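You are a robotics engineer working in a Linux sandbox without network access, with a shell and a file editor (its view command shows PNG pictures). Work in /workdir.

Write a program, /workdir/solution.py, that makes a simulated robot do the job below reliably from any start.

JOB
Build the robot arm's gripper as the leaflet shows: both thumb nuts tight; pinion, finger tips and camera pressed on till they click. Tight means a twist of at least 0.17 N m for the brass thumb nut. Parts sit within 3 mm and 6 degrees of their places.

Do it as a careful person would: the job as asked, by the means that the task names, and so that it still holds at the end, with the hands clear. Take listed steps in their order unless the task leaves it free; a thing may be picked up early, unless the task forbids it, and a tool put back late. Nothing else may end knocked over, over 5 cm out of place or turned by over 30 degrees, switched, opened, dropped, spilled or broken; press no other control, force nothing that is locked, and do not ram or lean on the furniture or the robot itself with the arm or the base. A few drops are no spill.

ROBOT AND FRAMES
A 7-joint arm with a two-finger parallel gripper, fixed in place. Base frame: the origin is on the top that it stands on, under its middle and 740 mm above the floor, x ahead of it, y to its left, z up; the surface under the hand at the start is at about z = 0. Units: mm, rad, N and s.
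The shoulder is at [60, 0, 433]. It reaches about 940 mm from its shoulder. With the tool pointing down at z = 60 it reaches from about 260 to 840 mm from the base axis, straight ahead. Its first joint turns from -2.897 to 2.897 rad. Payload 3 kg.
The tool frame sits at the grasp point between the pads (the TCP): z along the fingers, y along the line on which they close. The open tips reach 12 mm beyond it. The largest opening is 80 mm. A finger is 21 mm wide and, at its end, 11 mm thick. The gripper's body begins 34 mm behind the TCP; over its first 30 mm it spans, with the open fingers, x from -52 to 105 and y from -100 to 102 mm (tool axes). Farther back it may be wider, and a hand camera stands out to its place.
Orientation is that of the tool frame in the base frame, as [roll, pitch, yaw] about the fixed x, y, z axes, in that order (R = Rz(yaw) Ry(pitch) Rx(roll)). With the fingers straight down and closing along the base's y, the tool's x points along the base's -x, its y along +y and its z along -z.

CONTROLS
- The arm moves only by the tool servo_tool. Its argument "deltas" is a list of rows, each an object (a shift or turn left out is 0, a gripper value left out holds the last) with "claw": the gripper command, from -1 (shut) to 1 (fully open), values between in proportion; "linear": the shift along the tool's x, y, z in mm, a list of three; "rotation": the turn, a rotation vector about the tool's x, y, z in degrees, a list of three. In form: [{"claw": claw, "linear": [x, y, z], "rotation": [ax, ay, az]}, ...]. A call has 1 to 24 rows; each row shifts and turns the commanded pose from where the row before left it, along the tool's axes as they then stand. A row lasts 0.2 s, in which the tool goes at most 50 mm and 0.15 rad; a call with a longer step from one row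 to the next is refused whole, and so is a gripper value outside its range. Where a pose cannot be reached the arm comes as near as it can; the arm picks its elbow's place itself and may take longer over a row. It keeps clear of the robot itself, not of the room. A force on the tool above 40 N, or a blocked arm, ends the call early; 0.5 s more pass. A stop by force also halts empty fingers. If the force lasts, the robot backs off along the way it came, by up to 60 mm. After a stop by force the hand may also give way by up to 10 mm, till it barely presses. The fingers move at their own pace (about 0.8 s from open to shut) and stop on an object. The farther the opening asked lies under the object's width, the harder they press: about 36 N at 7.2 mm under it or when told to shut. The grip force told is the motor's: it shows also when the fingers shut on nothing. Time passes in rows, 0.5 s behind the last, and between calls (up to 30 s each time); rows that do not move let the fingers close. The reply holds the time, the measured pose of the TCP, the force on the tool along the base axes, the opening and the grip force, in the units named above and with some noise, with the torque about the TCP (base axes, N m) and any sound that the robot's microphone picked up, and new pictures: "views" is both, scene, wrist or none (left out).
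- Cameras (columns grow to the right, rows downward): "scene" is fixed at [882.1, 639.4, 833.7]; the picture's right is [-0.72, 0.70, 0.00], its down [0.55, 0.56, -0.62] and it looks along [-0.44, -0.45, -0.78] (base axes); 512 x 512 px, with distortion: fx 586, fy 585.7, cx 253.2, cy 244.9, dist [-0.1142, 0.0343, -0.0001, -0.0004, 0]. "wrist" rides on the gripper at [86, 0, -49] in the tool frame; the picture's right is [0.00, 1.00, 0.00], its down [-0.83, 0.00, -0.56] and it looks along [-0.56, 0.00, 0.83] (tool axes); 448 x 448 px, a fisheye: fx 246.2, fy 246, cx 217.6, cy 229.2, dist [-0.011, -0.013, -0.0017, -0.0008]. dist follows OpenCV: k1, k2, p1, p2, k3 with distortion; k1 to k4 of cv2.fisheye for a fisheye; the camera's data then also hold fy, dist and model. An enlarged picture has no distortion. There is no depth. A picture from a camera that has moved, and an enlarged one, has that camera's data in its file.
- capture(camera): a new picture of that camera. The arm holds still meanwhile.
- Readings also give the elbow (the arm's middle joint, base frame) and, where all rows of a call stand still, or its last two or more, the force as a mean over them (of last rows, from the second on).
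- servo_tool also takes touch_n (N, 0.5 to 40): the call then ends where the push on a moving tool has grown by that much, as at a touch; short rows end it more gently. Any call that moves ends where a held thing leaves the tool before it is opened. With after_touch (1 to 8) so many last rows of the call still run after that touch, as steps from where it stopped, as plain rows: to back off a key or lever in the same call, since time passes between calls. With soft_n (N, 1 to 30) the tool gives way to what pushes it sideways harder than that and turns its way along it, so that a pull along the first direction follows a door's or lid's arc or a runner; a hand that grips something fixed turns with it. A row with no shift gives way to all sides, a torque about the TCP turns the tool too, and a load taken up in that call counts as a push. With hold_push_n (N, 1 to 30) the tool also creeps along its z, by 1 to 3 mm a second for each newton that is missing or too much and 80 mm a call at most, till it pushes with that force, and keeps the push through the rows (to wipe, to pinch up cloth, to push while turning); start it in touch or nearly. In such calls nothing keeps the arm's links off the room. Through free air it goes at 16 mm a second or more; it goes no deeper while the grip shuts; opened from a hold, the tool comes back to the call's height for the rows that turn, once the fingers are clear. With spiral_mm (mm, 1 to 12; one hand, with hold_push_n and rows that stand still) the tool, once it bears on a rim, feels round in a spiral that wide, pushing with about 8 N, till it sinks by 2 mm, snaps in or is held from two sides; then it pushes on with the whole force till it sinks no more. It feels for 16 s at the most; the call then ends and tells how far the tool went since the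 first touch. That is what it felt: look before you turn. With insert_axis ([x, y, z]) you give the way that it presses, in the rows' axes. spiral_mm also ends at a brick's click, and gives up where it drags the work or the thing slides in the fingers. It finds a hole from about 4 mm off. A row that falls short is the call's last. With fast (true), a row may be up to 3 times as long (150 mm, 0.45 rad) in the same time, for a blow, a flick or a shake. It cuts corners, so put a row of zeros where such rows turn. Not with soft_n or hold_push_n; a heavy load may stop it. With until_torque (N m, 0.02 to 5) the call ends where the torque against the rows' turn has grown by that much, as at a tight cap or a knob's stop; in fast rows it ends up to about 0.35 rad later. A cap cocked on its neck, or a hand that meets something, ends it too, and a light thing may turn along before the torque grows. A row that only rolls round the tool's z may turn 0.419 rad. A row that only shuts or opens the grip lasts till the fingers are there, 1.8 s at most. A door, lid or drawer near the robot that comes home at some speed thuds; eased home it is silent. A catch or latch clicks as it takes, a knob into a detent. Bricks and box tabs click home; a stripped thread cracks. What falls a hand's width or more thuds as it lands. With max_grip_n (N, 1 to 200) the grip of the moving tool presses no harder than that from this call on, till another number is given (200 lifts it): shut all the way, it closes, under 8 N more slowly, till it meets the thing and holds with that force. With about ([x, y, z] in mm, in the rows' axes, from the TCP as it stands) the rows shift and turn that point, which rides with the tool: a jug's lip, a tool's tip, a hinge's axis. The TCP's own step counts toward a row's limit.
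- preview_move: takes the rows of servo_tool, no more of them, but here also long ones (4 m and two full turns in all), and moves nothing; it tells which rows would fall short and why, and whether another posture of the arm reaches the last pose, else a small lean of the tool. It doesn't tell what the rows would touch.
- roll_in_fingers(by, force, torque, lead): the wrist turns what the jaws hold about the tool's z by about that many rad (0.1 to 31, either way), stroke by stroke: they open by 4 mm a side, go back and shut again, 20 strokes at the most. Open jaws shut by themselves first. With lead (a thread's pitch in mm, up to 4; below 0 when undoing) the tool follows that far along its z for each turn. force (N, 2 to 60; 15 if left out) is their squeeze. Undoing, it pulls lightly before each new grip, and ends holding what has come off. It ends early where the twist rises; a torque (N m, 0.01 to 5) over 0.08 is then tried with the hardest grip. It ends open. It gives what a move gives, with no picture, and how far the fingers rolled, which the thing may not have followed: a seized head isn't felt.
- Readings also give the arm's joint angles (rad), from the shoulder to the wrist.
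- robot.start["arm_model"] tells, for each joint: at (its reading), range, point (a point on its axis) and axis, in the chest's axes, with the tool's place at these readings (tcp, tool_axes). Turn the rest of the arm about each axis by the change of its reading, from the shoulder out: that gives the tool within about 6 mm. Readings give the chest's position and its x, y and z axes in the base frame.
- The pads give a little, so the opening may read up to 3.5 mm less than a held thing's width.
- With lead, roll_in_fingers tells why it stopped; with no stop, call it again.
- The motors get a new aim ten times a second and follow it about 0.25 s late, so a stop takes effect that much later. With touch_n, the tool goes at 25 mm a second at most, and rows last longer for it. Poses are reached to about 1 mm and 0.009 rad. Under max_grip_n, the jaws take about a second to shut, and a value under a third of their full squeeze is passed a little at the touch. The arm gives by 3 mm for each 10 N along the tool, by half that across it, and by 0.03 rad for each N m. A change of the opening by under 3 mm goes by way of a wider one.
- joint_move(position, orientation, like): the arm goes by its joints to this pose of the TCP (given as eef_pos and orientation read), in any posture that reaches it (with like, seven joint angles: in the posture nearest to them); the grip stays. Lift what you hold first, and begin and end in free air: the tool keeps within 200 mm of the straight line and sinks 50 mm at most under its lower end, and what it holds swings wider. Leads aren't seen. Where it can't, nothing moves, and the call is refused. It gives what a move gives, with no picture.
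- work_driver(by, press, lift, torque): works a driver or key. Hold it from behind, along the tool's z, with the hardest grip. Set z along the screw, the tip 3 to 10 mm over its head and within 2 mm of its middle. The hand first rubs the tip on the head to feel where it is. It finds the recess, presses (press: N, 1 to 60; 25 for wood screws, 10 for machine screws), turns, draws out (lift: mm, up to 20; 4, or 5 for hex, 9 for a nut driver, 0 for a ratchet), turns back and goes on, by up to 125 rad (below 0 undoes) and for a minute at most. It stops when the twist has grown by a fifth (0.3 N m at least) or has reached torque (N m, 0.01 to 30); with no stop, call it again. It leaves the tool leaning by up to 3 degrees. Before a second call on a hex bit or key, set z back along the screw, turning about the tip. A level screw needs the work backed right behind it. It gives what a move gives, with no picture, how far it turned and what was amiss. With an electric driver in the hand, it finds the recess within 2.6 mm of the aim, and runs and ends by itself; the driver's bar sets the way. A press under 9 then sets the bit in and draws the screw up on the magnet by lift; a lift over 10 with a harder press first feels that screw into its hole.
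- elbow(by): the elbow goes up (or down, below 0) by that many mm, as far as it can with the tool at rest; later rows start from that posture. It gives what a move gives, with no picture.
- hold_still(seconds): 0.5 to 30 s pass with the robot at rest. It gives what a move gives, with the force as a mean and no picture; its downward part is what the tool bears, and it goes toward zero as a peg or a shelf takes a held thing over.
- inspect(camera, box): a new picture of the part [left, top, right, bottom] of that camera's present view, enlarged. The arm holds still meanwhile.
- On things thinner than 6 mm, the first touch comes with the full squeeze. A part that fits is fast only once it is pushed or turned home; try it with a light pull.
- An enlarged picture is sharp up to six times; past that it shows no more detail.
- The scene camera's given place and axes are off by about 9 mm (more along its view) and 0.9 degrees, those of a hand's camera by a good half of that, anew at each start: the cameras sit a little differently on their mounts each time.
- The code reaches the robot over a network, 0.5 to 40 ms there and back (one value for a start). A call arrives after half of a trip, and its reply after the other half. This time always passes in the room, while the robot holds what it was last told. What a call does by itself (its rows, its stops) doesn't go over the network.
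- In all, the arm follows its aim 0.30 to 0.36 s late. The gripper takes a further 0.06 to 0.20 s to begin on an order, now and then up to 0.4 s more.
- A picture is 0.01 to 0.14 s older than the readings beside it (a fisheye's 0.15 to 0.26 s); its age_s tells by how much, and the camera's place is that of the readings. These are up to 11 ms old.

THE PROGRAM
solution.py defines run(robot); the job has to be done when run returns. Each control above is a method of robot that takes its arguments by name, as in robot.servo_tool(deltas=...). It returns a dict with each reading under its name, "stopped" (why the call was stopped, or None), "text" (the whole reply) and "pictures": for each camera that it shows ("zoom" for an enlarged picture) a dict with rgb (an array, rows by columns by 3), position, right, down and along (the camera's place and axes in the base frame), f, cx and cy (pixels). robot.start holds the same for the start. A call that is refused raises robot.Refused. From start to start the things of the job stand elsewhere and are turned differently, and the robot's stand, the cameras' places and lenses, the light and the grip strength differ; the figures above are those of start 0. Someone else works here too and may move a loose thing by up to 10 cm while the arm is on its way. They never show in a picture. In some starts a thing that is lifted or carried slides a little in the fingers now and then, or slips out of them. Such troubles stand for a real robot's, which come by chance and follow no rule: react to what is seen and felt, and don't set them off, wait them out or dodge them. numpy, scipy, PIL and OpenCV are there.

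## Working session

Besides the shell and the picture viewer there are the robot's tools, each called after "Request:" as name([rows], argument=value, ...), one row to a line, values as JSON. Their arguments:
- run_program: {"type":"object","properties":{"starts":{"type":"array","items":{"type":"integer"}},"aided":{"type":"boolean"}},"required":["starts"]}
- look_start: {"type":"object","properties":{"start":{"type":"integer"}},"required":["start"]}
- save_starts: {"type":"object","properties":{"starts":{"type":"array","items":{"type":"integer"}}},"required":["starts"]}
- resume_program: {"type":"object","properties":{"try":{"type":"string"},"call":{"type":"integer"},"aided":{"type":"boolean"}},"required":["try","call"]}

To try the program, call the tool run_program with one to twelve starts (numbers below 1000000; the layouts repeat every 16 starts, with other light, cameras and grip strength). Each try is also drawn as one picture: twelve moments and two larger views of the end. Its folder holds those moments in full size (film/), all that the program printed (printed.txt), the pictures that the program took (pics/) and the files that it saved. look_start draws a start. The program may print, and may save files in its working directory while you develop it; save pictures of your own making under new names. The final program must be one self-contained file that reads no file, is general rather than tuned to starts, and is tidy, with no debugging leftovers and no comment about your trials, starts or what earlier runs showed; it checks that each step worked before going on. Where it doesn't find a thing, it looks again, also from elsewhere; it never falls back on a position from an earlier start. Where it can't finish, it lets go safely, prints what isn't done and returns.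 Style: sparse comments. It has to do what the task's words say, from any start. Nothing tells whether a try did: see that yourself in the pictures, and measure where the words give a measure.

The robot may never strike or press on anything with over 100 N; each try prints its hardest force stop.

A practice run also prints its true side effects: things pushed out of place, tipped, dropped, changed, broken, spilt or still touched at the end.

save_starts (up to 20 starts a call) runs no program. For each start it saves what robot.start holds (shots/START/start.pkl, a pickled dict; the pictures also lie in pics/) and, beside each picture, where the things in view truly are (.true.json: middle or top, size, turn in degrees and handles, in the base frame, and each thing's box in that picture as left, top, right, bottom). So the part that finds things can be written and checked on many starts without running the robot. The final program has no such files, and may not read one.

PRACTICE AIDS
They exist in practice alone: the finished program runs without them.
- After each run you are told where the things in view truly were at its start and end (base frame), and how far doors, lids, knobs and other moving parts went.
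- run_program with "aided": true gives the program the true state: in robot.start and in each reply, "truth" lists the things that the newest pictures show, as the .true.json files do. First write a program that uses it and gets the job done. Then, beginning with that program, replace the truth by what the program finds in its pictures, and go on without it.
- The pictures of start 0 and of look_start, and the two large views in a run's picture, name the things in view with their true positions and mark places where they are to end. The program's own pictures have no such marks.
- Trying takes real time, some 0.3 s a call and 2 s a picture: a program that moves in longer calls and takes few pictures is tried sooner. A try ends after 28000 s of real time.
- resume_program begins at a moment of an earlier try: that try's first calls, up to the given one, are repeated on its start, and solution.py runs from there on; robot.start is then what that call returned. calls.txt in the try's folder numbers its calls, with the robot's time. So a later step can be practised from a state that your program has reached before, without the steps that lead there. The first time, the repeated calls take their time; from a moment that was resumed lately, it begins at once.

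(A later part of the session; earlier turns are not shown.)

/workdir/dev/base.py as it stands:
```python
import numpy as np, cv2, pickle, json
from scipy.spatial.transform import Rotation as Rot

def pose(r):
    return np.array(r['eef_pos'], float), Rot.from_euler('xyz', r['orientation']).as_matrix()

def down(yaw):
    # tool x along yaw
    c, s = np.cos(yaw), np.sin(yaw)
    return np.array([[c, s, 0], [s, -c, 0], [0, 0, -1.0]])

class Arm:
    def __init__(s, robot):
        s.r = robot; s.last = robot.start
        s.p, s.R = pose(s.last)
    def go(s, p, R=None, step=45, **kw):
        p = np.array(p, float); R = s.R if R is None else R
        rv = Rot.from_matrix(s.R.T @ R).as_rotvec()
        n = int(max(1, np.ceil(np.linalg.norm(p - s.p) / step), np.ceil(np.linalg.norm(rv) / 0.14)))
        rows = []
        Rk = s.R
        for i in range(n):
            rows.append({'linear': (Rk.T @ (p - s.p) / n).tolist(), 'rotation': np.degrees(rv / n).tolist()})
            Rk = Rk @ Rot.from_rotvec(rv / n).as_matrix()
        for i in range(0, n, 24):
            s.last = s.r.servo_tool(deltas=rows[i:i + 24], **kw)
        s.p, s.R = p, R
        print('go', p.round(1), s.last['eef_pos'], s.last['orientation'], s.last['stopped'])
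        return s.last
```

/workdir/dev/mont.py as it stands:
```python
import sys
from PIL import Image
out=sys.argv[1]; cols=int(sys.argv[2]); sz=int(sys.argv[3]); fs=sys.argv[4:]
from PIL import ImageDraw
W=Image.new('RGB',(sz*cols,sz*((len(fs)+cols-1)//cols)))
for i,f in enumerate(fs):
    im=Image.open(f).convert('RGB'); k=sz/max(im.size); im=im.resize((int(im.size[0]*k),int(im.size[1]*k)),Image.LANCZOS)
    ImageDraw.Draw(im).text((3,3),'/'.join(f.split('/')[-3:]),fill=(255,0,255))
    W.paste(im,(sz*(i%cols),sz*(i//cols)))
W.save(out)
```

View /workdir/tmp/a.png

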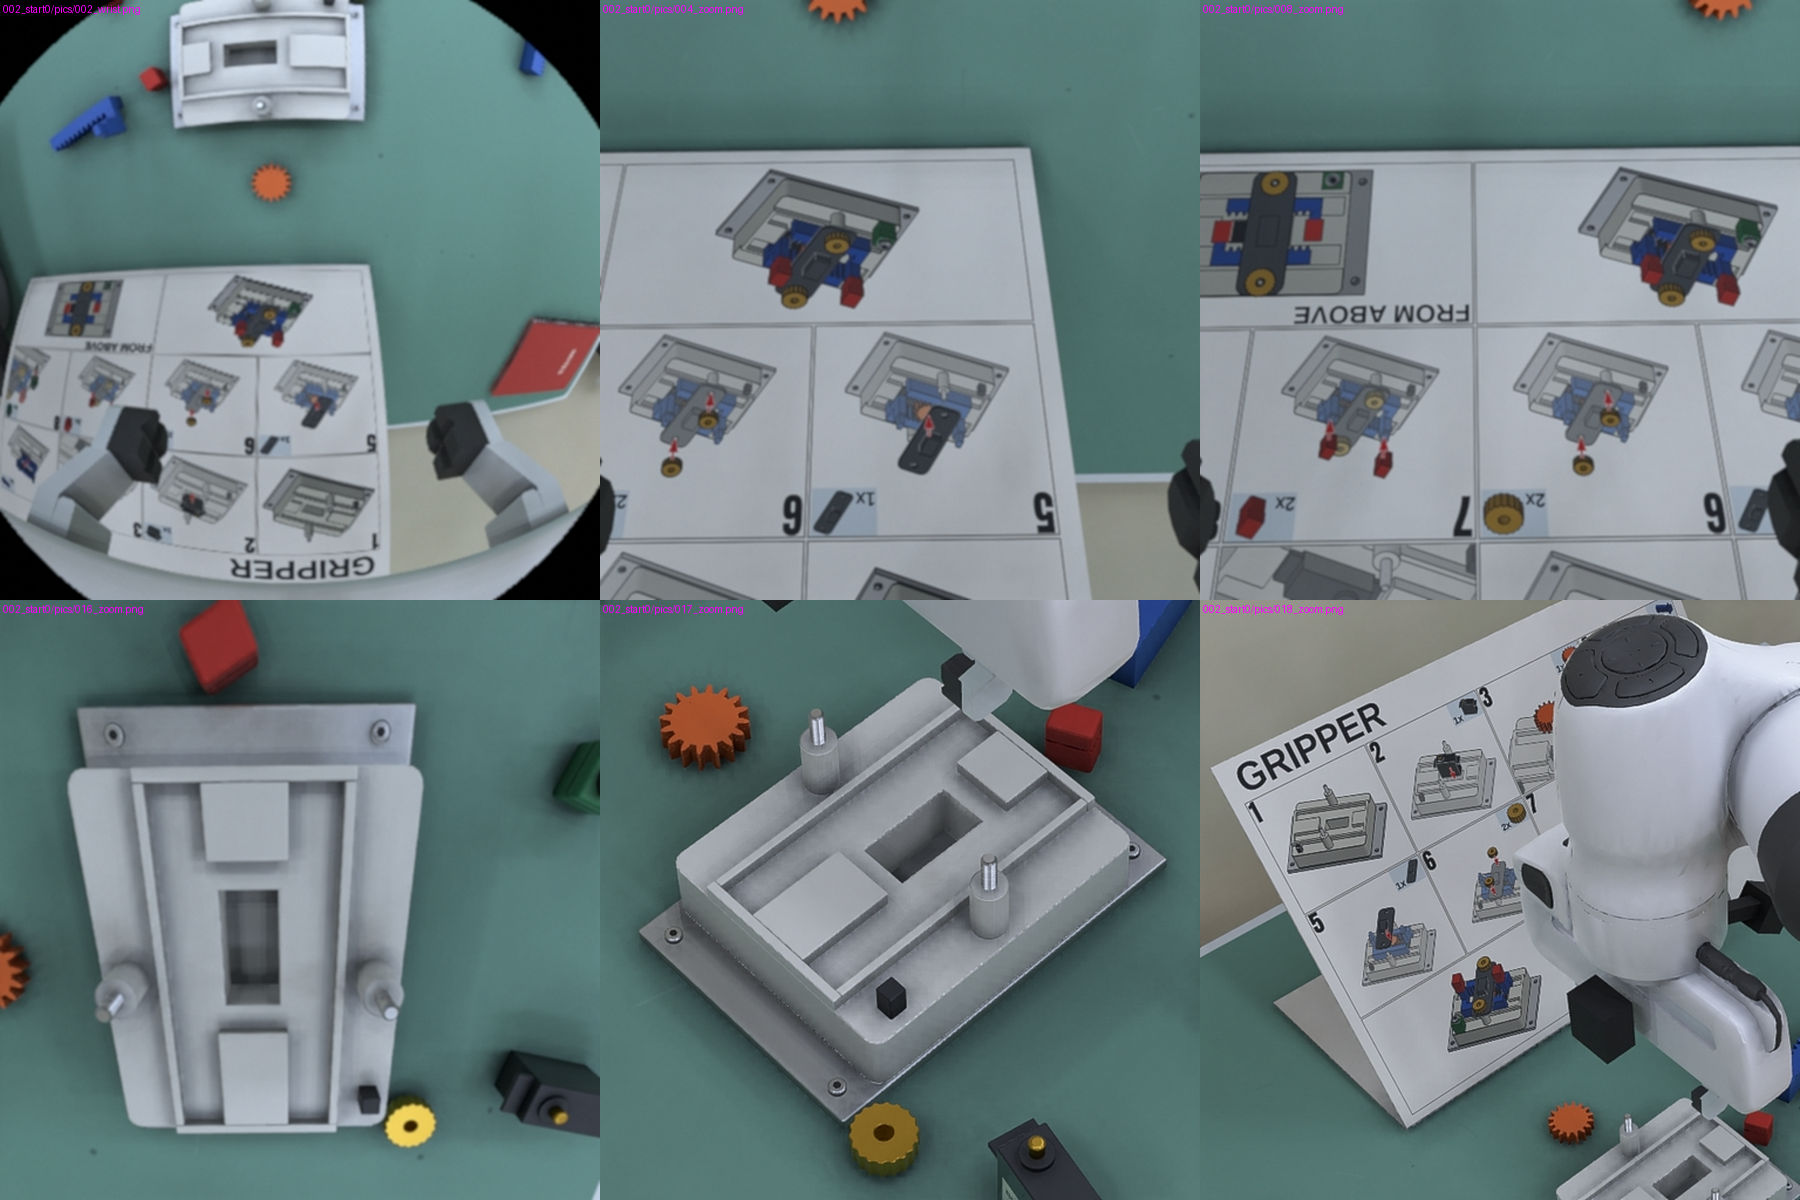

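```bash
cd /workdir; cat >> dev/base.py <<'EOF'

def project(pic, P):
    P = np.atleast_2d(np.asarray(P, float))
    Rc = np.array([pic['right'], pic['down'], pic['along']])
    q = (P - np.array(pic['position'])) @ Rc.T
    fy = pic.get('fy', pic['f']); m = pic.get('model')
    if m == 'fisheye':
        r = np.hypot(q[:, 0], q[:, 1]); th = np.arctan2(r, q[:, 2]); k = pic['dist']
        td = th * (1 + k[0] * th**2 + k[1] * th**4 + k[2] * th**6 + k[3] * th**8)
        xy = q[:, :2] * (td / np.maximum(r, 1e-9))[:, None]
    else:
        xy = q[:, :2] / q[:, 2:]
        if m == 'radial':
            k1, k2, p1, p2, k3 = pic['dist']; x, y = xy.T; r2 = x * x + y * y
            g = 1 + k1 * r2 + k2 * r2**2 + k3 * r2**3
            xy = np.c_[x * g + 2 * p1 * x * y + p2 * (r2 + 2 * x * x), y * g + p1 * (r2 + 2 * y * y) + 2 * p2 * x * y]
    return xy * [pic['f'], fy] + [pic['cx'], pic['cy']]

def zoom_at(robot, cam, pic, P, half):
    u, v = project(pic, P)[0]
    d = np.linalg.norm(np.array(P) - pic['position'])
    h = half / d * pic['f']
    n = pic['rgb'].shape[0]
    b = [int(max(0, u - h)), int(max(0, v - h)), int(min(n, u + h)), int(min(n, v + h))]
    return robot.inspect(camera=cam, box=b)
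EOF
cat dev/base.py > solution.py; cat >> solution.py <<'EOF'

def run(robot):
    a = Arm(robot)
    R = Rot.from_euler('x', -25, degrees=True).as_matrix() @ down(np.pi/2)
    a.go([400, 140, 260], R)
    pic = robot.capture(camera='wrist')['pictures']['wrist']
    for v in (215, 135):
        for x in (538, 438, 338, 238):
            zoom_at(robot, 'wrist', pic, [x, -10 - v * 0.5, v*0.92], 58)
    for x in (488, 288):
        zoom_at(robot, 'wrist', pic, [x, -10 - 50 * 0.5, 50*0.9], 58)
EOF
```

```text
(no output)
```

Request:
run_program(starts=[0], aided=true)

```text
start 0: the program ran to its end; ended at 4 s after 12 calls; force stops 0; side effects: none; picture: runs/003_start0/film.png
truly, at the start (base frame, mm): black gripper servo middle [559.0, 328.0, 23.0], turned 78.0 degrees; blue toothed jaw middle [782.0, 256.0, 29.0], turned 73.0 degrees; blue toothed jaw middle [328.0, 145.0, 29.0], turned 17.0 degrees; grey bridge plate middle [145.0, 198.0, 8.0], turned -3.0 degrees; orange pinion middle [502.0, 74.0, 6.0], turned -92.0 degrees; red finger tip middle [355.0, 291.0, 12.0], turned -165.0 degrees; red finger tip middle [402.0, 183.0, 12.0], turned 26.0 degrees; brass thumb nut middle [579.0, 264.0, 7.0], turned -120.0 degrees; brass thumb nut middle [372.0, 337.0, 7.0], turned 147.0 degrees; green camera middle [438.0, 314.0, 14.0], turned -22.0 degrees; leaflet middle [388.0, -107.0, 133.0], turned 180.0 degrees
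truly, at the end (base frame, mm): black gripper servo middle [559.0, 328.0, 23.0], turned 78.0 degrees; blue toothed jaw middle [782.0, 256.0, 29.0], turned 73.0 degrees; blue toothed jaw middle [328.0, 145.0, 29.0], turned 17.0 degrees; grey bridge plate middle [145.0, 198.0, 8.0], turned -3.0 degrees; orange pinion middle [502.0, 74.0, 6.0], turned -92.0 degrees; red finger tip middle [355.0, 291.0, 12.0], turned -165.0 degrees; red finger tip middle [402.0, 183.0, 12.0], turned 26.0 degrees; brass thumb nut middle [579.0, 264.0, 7.0], turned -120.0 degrees; brass thumb nut middle [372.0, 337.0, 7.0], turned 147.0 degrees; green camera middle [438.0, 314.0, 14.0], turned -22.0 degrees; leaflet middle [388.0, -107.0, 133.0], turned 180.0 degrees
go [400. 140. 260.] [399.6, 140.5, 259.4] [3.14, 0.438, 1.571] None
```

```bash
cd /workdir; P=$(ls -d runs/* | tail -1)/pics; python3 dev/mont.py tmp/a.png 4 500 $P/00[1-9]_wrist.png $P/*_zoom.png
```

```text
(no output)
```

View /workdir/tmp/a.png

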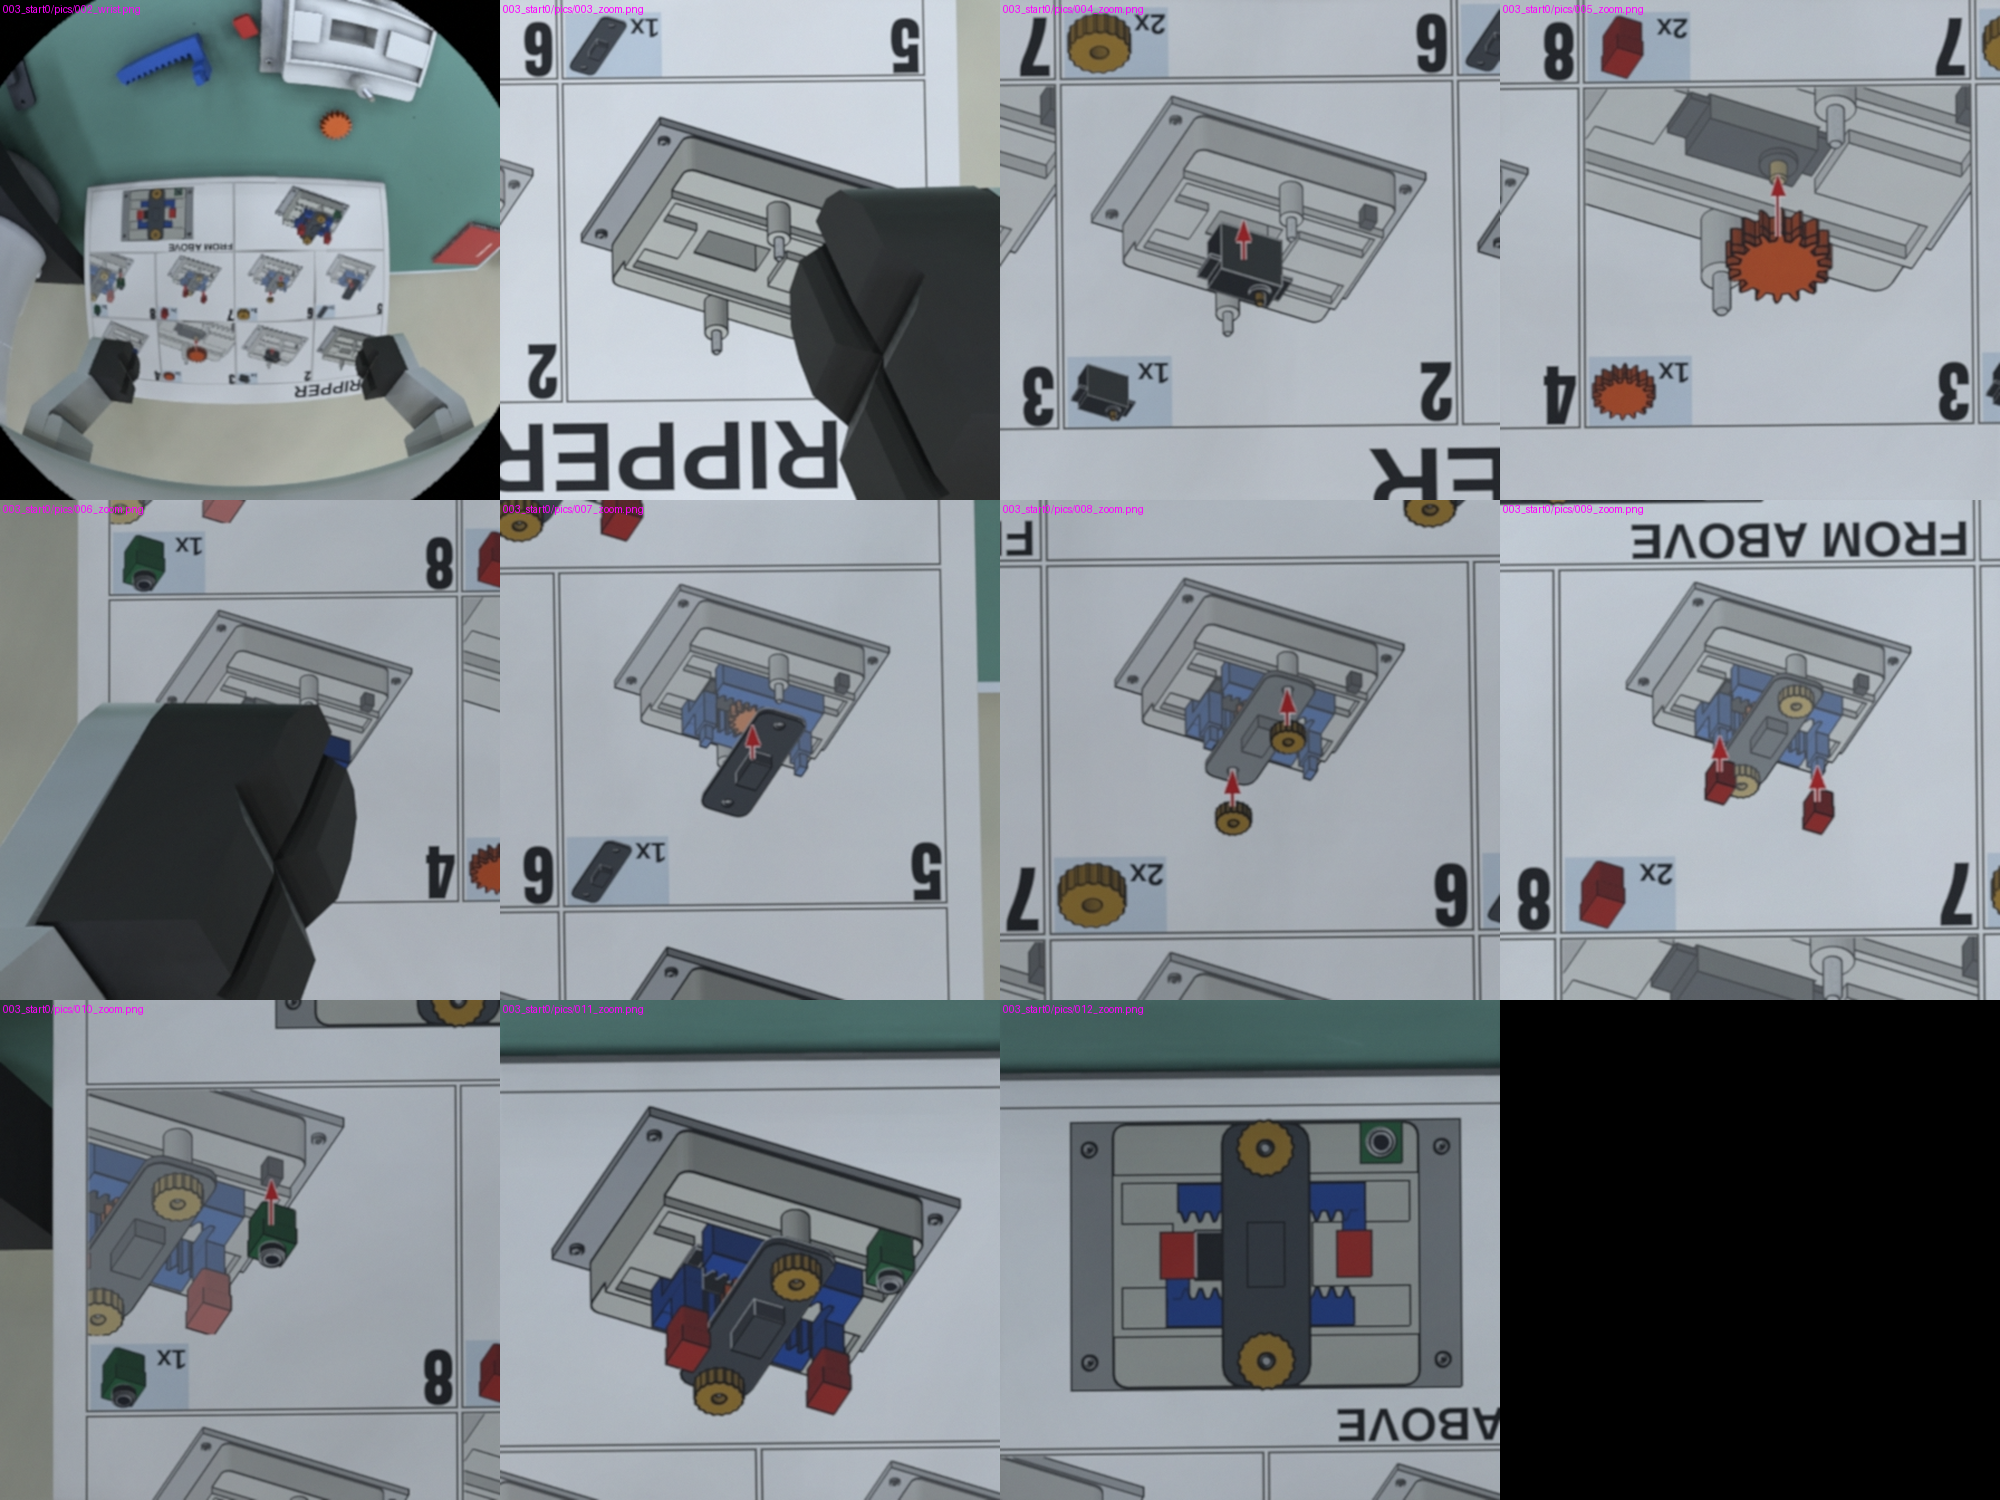

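```bash
cd /workdir; cat dev/base.py > solution.py; cat >> solution.py <<'EOF'

def run(robot):
    a = Arm(robot)
    out = []
    R = Rot.from_euler('x', -25, degrees=True).as_matrix() @ down(np.pi/2)
    a.go([350, 120, 330], R)
    pic = robot.capture(camera='wrist')['pictures']['wrist']
    zoom_at(robot, 'wrist', pic, [238, -10 - 215 * 0.5, 215*0.92], 50)
    zoom_at(robot, 'wrist', pic, [288, -10 - 50 * 0.5, 50*0.9], 50)
    print(robot.start['truth'])
    a.go([480, 200, 300], down(np.pi))
    T = {'servo': [559, 328, 23], 'jaw': [782, 256, 29], 'jaw2': [328, 145, 29], 'pinion': [502, 74, 6], 'tip': [355, 291, 12], 'nut': [372, 337, 7], 'cam': [438, 314, 14], 'plate': [145, 198, 8]}
    for k, P in T.items():
        for yaw in ((np.pi, np.pi*1.5) if k != 'plate' else (np.pi*1.2,)):
            R = down(yaw)
            p = np.array([P[0], P[1], 120.]) - R[:, 0] * 20
            if k == 'plate': p = np.array([270, 290, 160.])
            if k == 'pinion': p[1] += 30
            a.go(p, R)
            pic = robot.capture(camera='wrist')['pictures']['wrist']
            z = zoom_at(robot, 'wrist', pic, P, {'jaw': 55, 'jaw2': 55, 'servo': 40, 'plate': 70}.get(k, 25))['pictures']['zoom']
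            out.append((k, z))
        a.go(a.p + [0, 0, 60])
    pickle.dump(out, open('views.pkl', 'wb'))
EOF
```

```text
(no output)
```

Request:
run_program(starts=[0], aided=true)

```text
start 0: the program ran to its end; ended at 60 s after 58 calls; force stops 0; side effects: none; picture: runs/004_start0/film.png
truly, at the start (base frame, mm): black gripper servo middle [559.0, 328.0, 23.0], turned 78.0 degrees; blue toothed jaw middle [782.0, 256.0, 29.0], turned 73.0 degrees; blue toothed jaw middle [328.0, 145.0, 29.0], turned 17.0 degrees; grey bridge plate middle [145.0, 198.0, 8.0], turned -3.0 degrees; orange pinion middle [502.0, 74.0, 6.0], turned -92.0 degrees; red finger tip middle [355.0, 291.0, 12.0], turned -165.0 degrees; red finger tip middle [402.0, 183.0, 12.0], turned 26.0 degrees; brass thumb nut middle [579.0, 264.0, 7.0], turned -120.0 degrees; brass thumb nut middle [372.0, 337.0, 7.0], turned 147.0 degrees; green camera middle [438.0, 314.0, 14.0], turned -22.0 degrees; leaflet middle [388.0, -107.0, 133.0], turned 180.0 degrees
truly, at the end (base frame, mm): black gripper servo middle [559.0, 328.0, 23.0], turned 78.0 degrees; blue toothed jaw middle [782.0, 256.0, 29.0], turned 73.0 degrees; blue toothed jaw middle [328.0, 145.0, 29.0], turned 17.0 degrees; grey bridge plate middle [145.0, 198.0, 8.0], turned -3.0 degrees; orange pinion middle [502.0, 74.0, 6.0], turned -92.0 degrees; red finger tip middle [355.0, 291.0, 12.0], turned -165.0 degrees; red finger tip middle [402.0, 183.0, 12.0], turned 26.0 degrees; brass thumb nut middle [579.0, 264.0, 7.0], turned -120.0 degrees; brass thumb nut middle [372.0, 337.0, 7.0], turned 147.0 degrees; green camera middle [438.0, 314.0, 14.0], turned -22.0 degrees; leaflet middle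 [388.0, -107.0, 133.0], turned 180.0 degrees
'centre': [355.0, 291.0, 12.0], 'size': [15.0, 20.0, 23.0], 'yaw': -165.0, 'tilt': 0, 'foot_top_z': [0.0, 23.0]}, {'name': 'red finger tip', 'centre': [402.0, 183.0, 12.0], 'size': [15.0, 20.0, 23.0], 'yaw': 26.0, 'tilt': 0, 'foot_top_z': [0.0, 23.0]}, {'name': 'brass thumb nut', 'centre': [579.0, 264.0, 7.0], 'size': [25.0, 25.0, 14.0], 'yaw': -120.0, 'tilt': 0, 'foot_top_z': [0.0, 14.0]}, {'name': 'brass thumb nut', 'centre': [372.0, 337.0, 7.0], 'size': [25.0, 25.0, 14.0], 'yaw': 147.0, 'tilt': 0, 'foot_top_z': [0.0, 14.0]}, {'name': 'green camera', 'centre': [438.0, 314.0, 14.0], 'size': [18.0, 18.0, 28.0], 'yaw': -22.0, 'tilt': 0, 'foot_top_z': [0.0, 28.0]}, {'name': 'leaflet', 'centre': [388.0, -107.0, 133.0], 'size': [420.0, 193.0, 265.0], 'yaw': 180.0, 'tilt': 0, 'foot_top_z': [0.0, 265.0]}]
go [480. 200. 300.] [479.5, 200.8, 298.9] [-3.138, -0.002, 3.138] None
go [579. 328. 120.] [578.4, 327.4, 118.6] [-3.135, -0.006, 3.138] None
go [559. 348. 120.] [558.7, 346.9, 119.9] [-3.138, -0.003, -1.569] None
go [559. 348. 180.] [559.9, 346.1, 178.7] [-3.138, -0.002, -1.573] None
go [802. 256. 120.] [799.6, 255.4, 119.5] [-3.14, -0.005, 3.135] None
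go [782. 276. 120.] [781.7, 275.9, 119.3] [-3.14, -0.005, -1.573] None
go [782. 276. 180.] [783.1, 277.6, 180.6] [-3.14, -0.005, -1.576] None
go [348. 145. 120.] [345.9, 143.9, 119.3] [-3.137, 0.002, 3.14] None
go [328. 165. 120.] [328.1, 164.3, 119.4] [-3.138, -0.002, -1.573] None
go [328. 165. 180.] [328.6, 164.6, 179.1] [-3.14, 0.0, -1.574] None
go [522. 104. 120.] [520.7, 102.8, 120.2] [3.142, 0.002, 3.136] None
go [502. 124. 120.] [501.6, 124.1, 120.2] [-3.14, -0.002, -1.569] None
go [502. 124. 180.] [501.2, 122.7, 180.0] [-3.139, -0.002, -1.572] None
go [375. 291. 120.] [375.5, 290.1, 119.6] [-3.135, 0.0, -3.142] None
go [355. 311. 120.] [354.7, 310.4, 119.7] [-3.138, -0.004, -1.567] None
go [355. 311. 180.] [354.4, 311.6, 179.1] [-3.14, -0.004, -1.572] None
go [392. 337. 120.] [391.8, 336.5, 119.5] [-3.138, -0.003, 3.14] None
go [372. 357. 120.] [371.4, 356.6, 119.1] [3.14, 0.0, -1.569] None
go [372. 357. 180.] [372.9, 358.6, 179.8] [3.14, 0.0, -1.573] None
go [458. 314. 120.] [458.5, 313.6, 119.4] [-3.14, -0.003, 3.138] None
go [438. 334. 120.] [437.7, 333.4, 119.3] [-3.14, -0.004, -1.571] None
go [438. 334. 180.] [438.1, 333.4, 178.4] [-3.138, -0.002, -1.574] None
go [270. 290. 160.] [269.3, 290.3, 160.2] [3.14, 0.004, -2.517] None
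go [270. 290. 220.] [269.0, 290.6, 219.8] [-3.138, -0.003, -2.513] None
```

```bash
cd /workdir; P=$(ls -d runs/* | tail -1)/pics; python3 dev/mont.py tmp/a.png 5 400 $P/*_zoom.png
```

```text
(no output)
```

View /workdir/tmp/a.png

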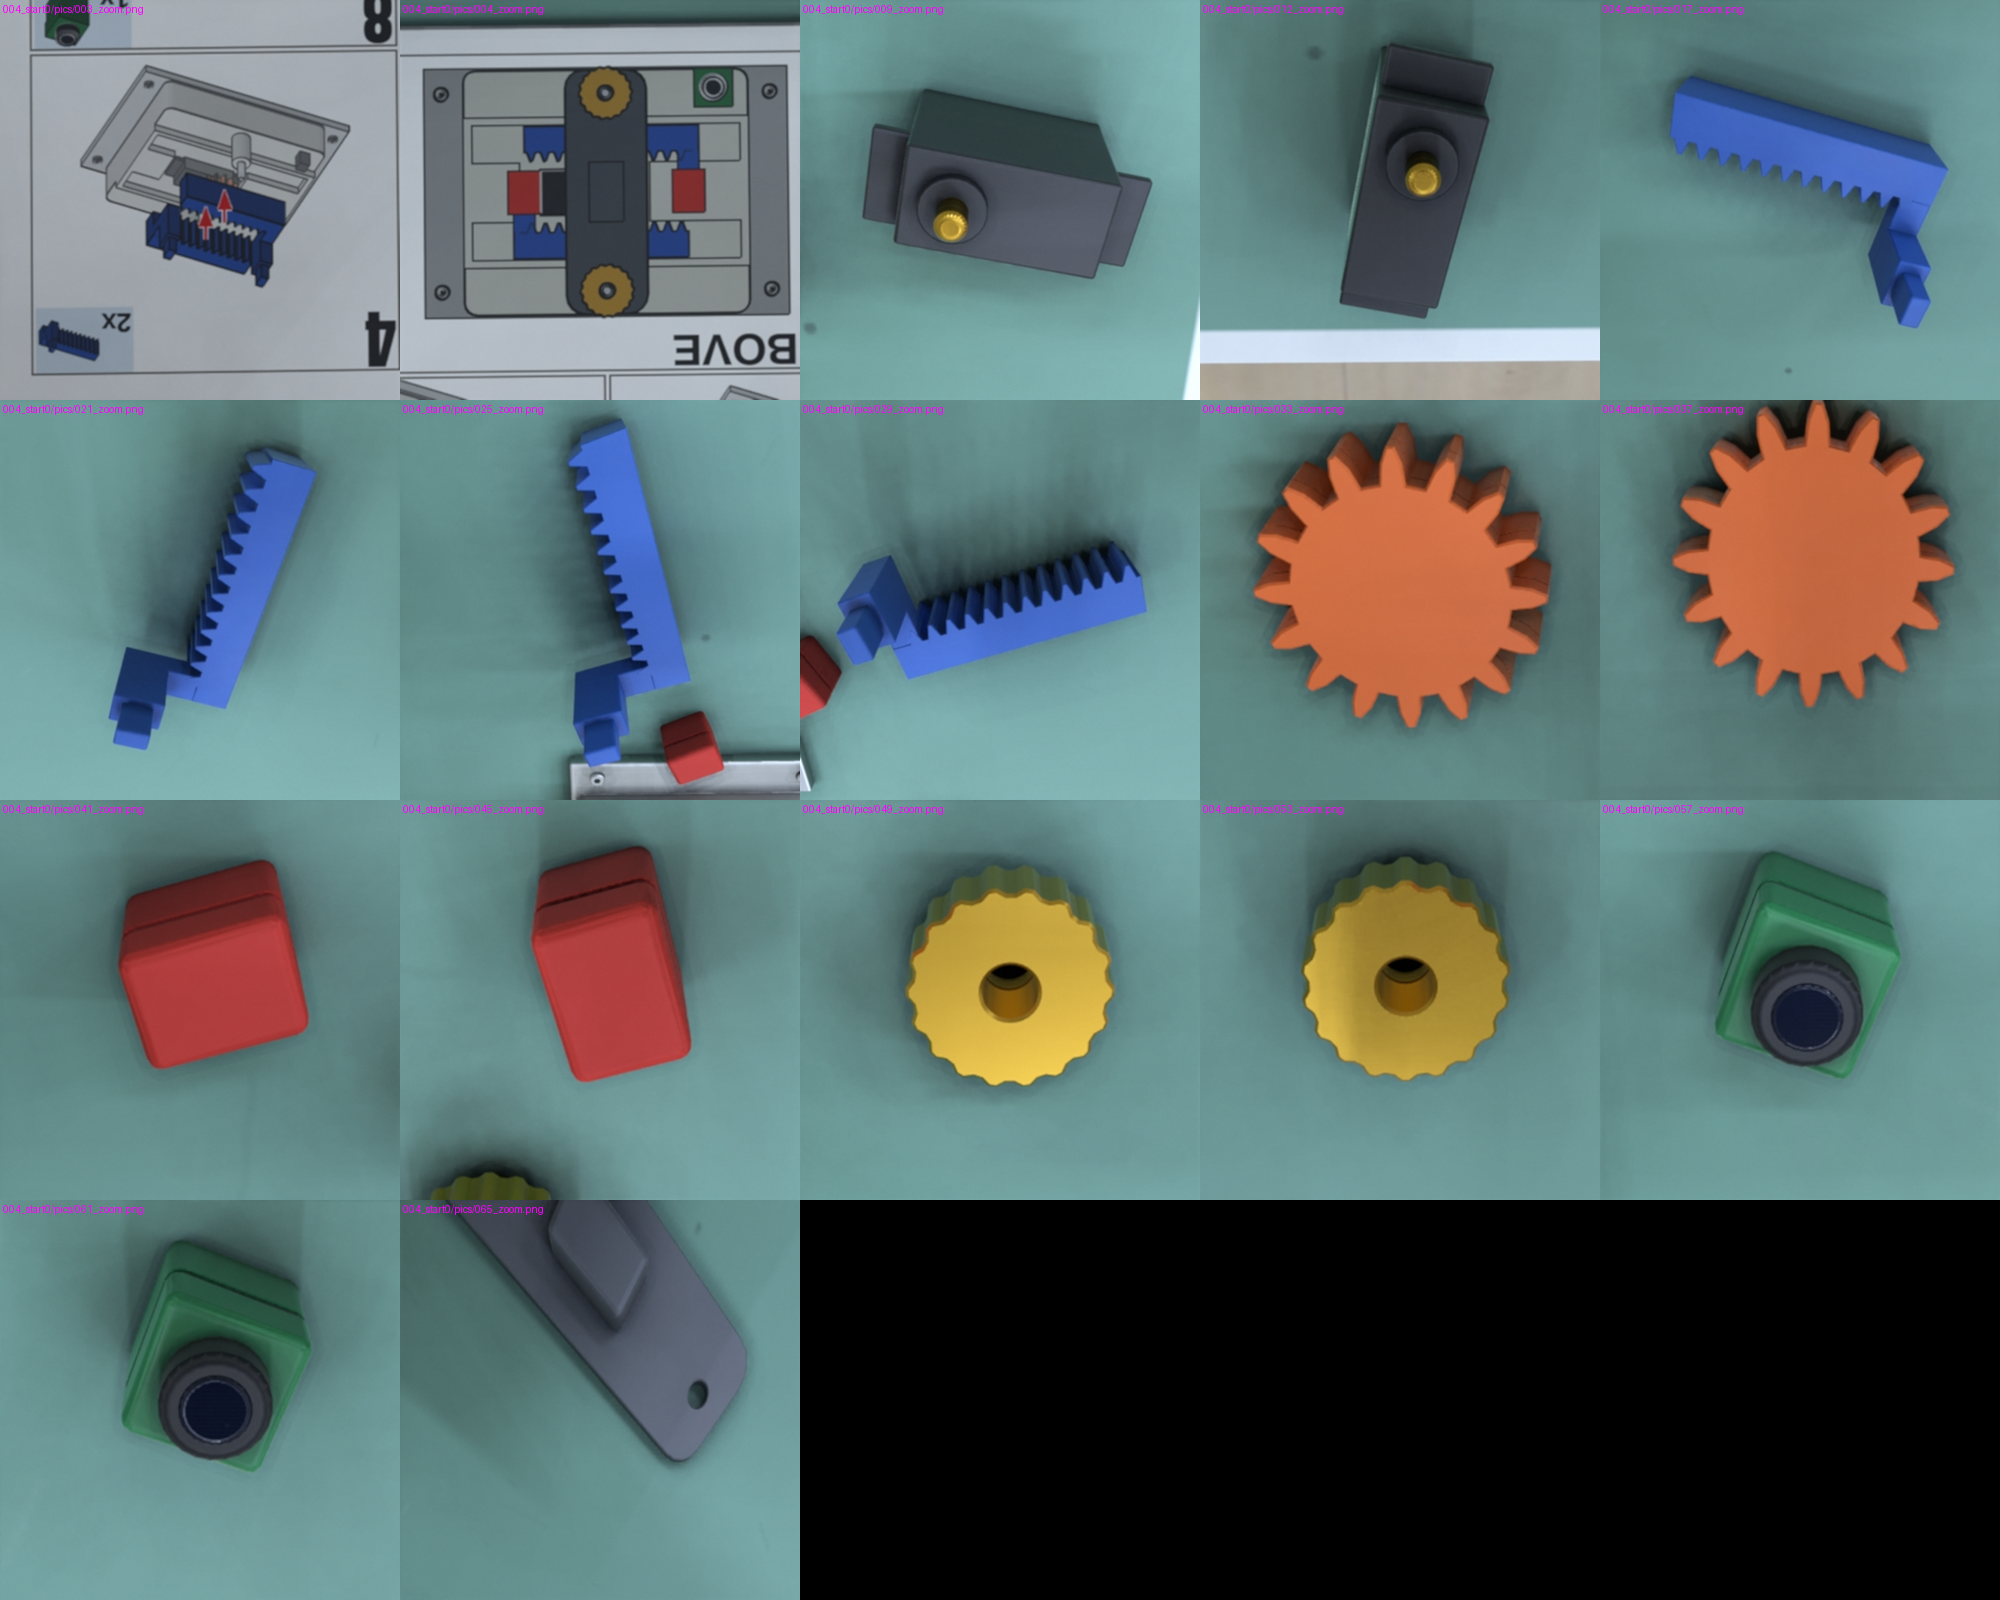

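Request:
look_start(start=5)

```text
time: 0.0
eef_pos: [453.9, 327.9, 299.5]
orientation: [3.141, 0.0, -3.141]
contact_force: [0.2, -0.3, 0.2]
moment: [0.03, -0.04, 0.04]
grip_width: 80.0
grasp_force: 0.0
joint angles: [0.682, 0.086, 0.012, 2.337, -0.002, 0.719, 0.696]
elbow: [141.9, 68.7, 740.7]
chest position: [-0.1, 0.0, 432.9]
chest axes: [[1.0, -0.0002, 0.0], [0.0002, 1.0, 0.0], [0.0, 0.0, 1.0]]
pictures: runs/005_start5/pics/000_scene.png, runs/005_start5/pics/000_wrist.png
```

```bash
cd /workdir; python3 -c "
import json,pickle,numpy as np
for s in range(16):
    T={}
    for c in ('scene','wrist'):
        for t in json.load(open(f'shots/{s}/pics/000_{c}.true.json'))['things']:
            T[(t['name'],tuple(t['centre']))]=t
    o=[]
    for t in T.values():
        x,y=t['centre'][:2]; r=np.hypot(x-60,y); a=np.degrees(np.arctan2(y,x-60))
        if (r<290 or r>700) and t['name']!='leaflet': o.append(f\"{t['name'].split()[-1]} r{r:.0f} az{a:.0f} relyaw{(t['yaw']-a+180)%360-180:.0f}\")
    print(s,' | '.join(o))
"
```

```text
0 jaw r766 az20 relyaw53 | plate r215 az67 relyaw-70
1 tip r206 az32 relyaw80 | camera r289 az49 relyaw-31
2 servo r215 az2 relyaw-18 | plate r703 az46 relyaw28 | tip r718 az35 relyaw62
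3 jaw r826 az-42 relyaw169 | plate r225 az-38 relyaw158 | pinion r709 az-34 relyaw-145 | tip r197 az9 relyaw-48
4 jaw r794 az17 relyaw111
5 plate r159 az58 relyaw-121 | camera r234 az-13 relyaw126
6 servo r232 az-34 relyaw29 | tip r766 az-11 relyaw-44
7 jaw r749 az37 relyaw-12 | plate r176 az74 relyaw-80 | tip r199 az34 relyaw-112 | tip r285 az6 relyaw-148 | camera r287 az51 relyaw35
8 jaw r834 az16 relyaw88 | plate r229 az20 relyaw98
9 jaw r797 az15 relyaw-101
10 plate r184 az48 relyaw-85 | tip r261 az64 relyaw55
11 jaw r751 az25 relyaw-43 | jaw r715 az8 relyaw-36 | plate r149 az33 relyaw171
12 jaw r745 az21 relyaw-77 | plate r153 az53 relyaw-138
13 jaw r196 az-12 relyaw82 | plate r733 az-34 relyaw53 | pinion r252 az-26 relyaw-37 | nut r796 az-40 relyaw-176
14 plate r204 az61 relyaw154 | pinion r725 az17 relyaw96
15 jaw r823 az65 relyaw114 | jaw r814 az54 relyaw141 | tip r240 az33 relyaw-64 | camera r274 az77 relyaw-85
```

View /workdir/runs/004_start0/film.png

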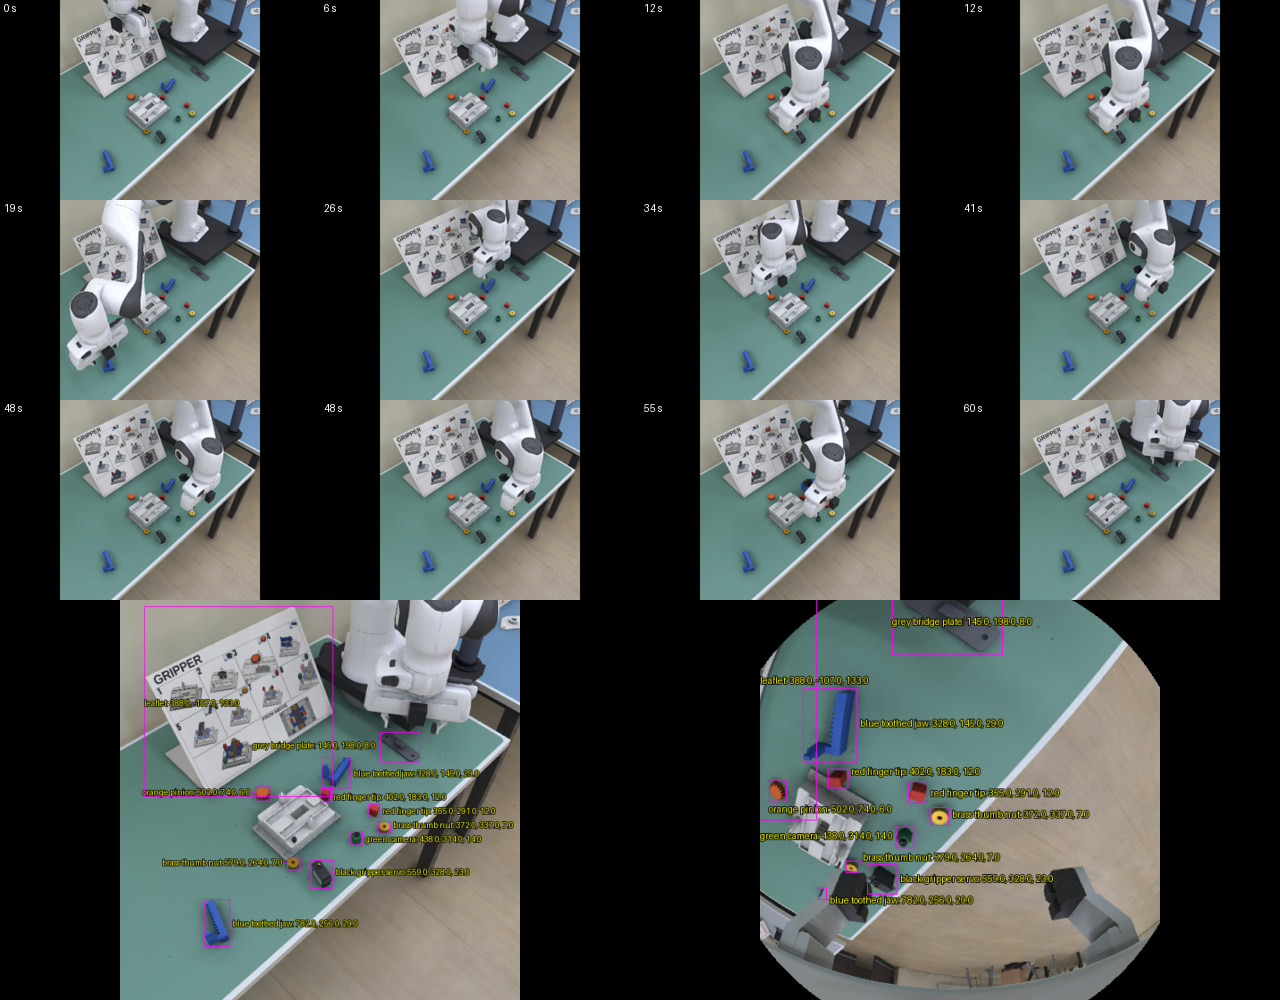

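```bash
cd /workdir; cat dev/base.py > solution.py; cat >> solution.py <<'EOF'

def run(robot):
    a = Arm(robot)
    out = []
    def shot(k, P, half):
        r = robot.capture(camera='wrist'); pic = r['pictures']['wrist']
        for P_, h_ in zip(np.atleast_2d(P), np.atleast_1d(half)):
            r = zoom_at(robot, 'wrist', pic, P_, h_)
            out.append((k, r['pictures']['zoom'], r['eef_pos'], r['orientation'], r['grip_width']))
        out.append((k + '_full', pic, r['eef_pos'], r['orientation'], r['grip_width']))
    H = np.array([507, 195, 35.])
    for yaw in (0.6, 1.0, 1.5, 2.0):
        R = down(np.pi * yaw)
        a.go([H[0], H[1], 170] - R[:, 0] * 30, R); robot.hold_still(seconds=0.6)
        shot('housing', [H, H + [40, 0, 0], H - [40, 0, 0]], [90, 55, 55])
    for yaw in (1.75, 1.25, 0.75):
        R = down(np.pi * yaw)
        a.go([H[0], H[1], 130] + R[:, 0] * 45, R); robot.hold_still(seconds=0.6)
        shot('housing', [H], [85])
    a.go([650, 250, 200], down(np.pi))
    for k, P, h in (('jaw', [782, 256, 29], 50), ('servo', [559, 328, 23], 36)):
        for yaw in (0.9, 1.15, 1.4, 1.9):
            R = down(np.pi * yaw)
            if k == 'servo' and yaw == 0.9: a.go(a.p + [0, 0, 40])
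            a.go([P[0], P[1], 110] + R[:, 0] * 40, R); robot.hold_still(seconds=0.6)
            shot(k, P, h)
    a.go([450, 300, 200], down(np.pi))
    a.go([330, 250, 260], down(np.pi * 1.2)); robot.hold_still(seconds=0.6)
    shot('stand', [[150, 120, 60]], [130])
    for yaw in (1.7, 2.2):
        R = down(np.pi * yaw)
        a.go([230, 300, 200], R); robot.hold_still(seconds=0.6)
        shot('plate', [[145, 198, 8], [120, 100, 70]], [65, 150])
    a.go([400, 300, 260], down(np.pi * 1.2))
    for c in (0.3, -0.4, -1):
        robot.servo_tool(deltas=[{'claw': c}]); robot.hold_still(seconds=0.6)
        shot('fingers', [a.p], [40])
    pickle.dump(out, open('views.pkl', 'wb'))
EOF
```

```text
(no output)
```

Request:
run_program(starts=[0], aided=true)

```text
start 0: the program crashed; ended at 4 s after 4 calls; force stops 0; side effects: none; picture: runs/006_start0/film.png
truly, at the start (base frame, mm): black gripper servo middle [559.0, 328.0, 23.0], turned 78.0 degrees; blue toothed jaw middle [782.0, 256.0, 29.0], turned 73.0 degrees; blue toothed jaw middle [328.0, 145.0, 29.0], turned 17.0 degrees; grey bridge plate middle [145.0, 198.0, 8.0], turned -3.0 degrees; orange pinion middle [502.0, 74.0, 6.0], turned -92.0 degrees; red finger tip middle [355.0, 291.0, 12.0], turned -165.0 degrees; red finger tip middle [402.0, 183.0, 12.0], turned 26.0 degrees; brass thumb nut middle [579.0, 264.0, 7.0], turned -120.0 degrees; brass thumb nut middle [372.0, 337.0, 7.0], turned 147.0 degrees; green camera middle [438.0, 314.0, 14.0], turned -22.0 degrees; leaflet middle [388.0, -107.0, 133.0], turned 180.0 degrees
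truly, at the end (base frame, mm): black gripper servo middle [559.0, 328.0, 23.0], turned 78.0 degrees; blue toothed jaw middle [782.0, 256.0, 29.0], turned 73.0 degrees; blue toothed jaw middle [328.0, 145.0, 29.0], turned 17.0 degrees; grey bridge plate middle [145.0, 198.0, 8.0], turned -3.0 degrees; orange pinion middle [502.0, 74.0, 6.0], turned -92.0 degrees; red finger tip middle [355.0, 291.0, 12.0], turned -165.0 degrees; red finger tip middle [402.0, 183.0, 12.0], turned 26.0 degrees; brass thumb nut middle [579.0, 264.0, 7.0], turned -120.0 degrees; brass thumb nut middle [372.0, 337.0, 7.0], turned 147.0 degrees; green camera middle [438.0, 314.0, 14.0], turned -22.0 degrees; leaflet middle [388.0, -107.0, 133.0], turned 180.0 degrees
go [516.3 166.5 170. ] [516.2, 167.5, 170.5] [-3.14, 0.005, 1.883] None
Traceback (most recent call last):
  File "solution.py", line 69, in run
    shot('housing', [H, H + [40, 0, 0], H - [40, 0, 0]], [90, 55, 55])
    ~~~~^^^^^^^^^^^^^^^^^^^^^^^^^^^^^^^^^^^^^^^^^^^^^^^^^^^^^^^^^^^^^^
  File "solution.py", line 63, in shot
    out.append((k, r['pictures']['zoom'], r['eef_pos'], r['orientation'], r['grip_width']))
                                          ~^^^^^^^^^^^
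KeyError: 'eef_pos'
```

```bash
cd /workdir; P=$(ls -d runs/* | tail -1); echo $P; python3 - <<EOF
import pickle
from PIL import Image, ImageDraw
V=pickle.load(open('$P/views.pkl','rb'))
Z=[(i,v) for i,v in enumerate(V) if not v[0].endswith('full')]
W=Image.new('RGB',(280*7,280*5))
for j,(i,v) in enumerate(Z):
    im=Image.fromarray(v[1]['rgb']).resize((280,280)); ImageDraw.Draw(im).text((3,3),f'{i} {v[0]}',fill=(255,0,255)); W.paste(im,(280*(j%7),280*(j//7)))
W.save('tmp/a.png')
EOF
```

```text
runs/006_start0Traceback (most recent call last):
  File "<stdin>", line 3, in <module>
FileNotFoundError: [Errno 2] No such file or directory: 'runs/006_start0/views.pkl'
```

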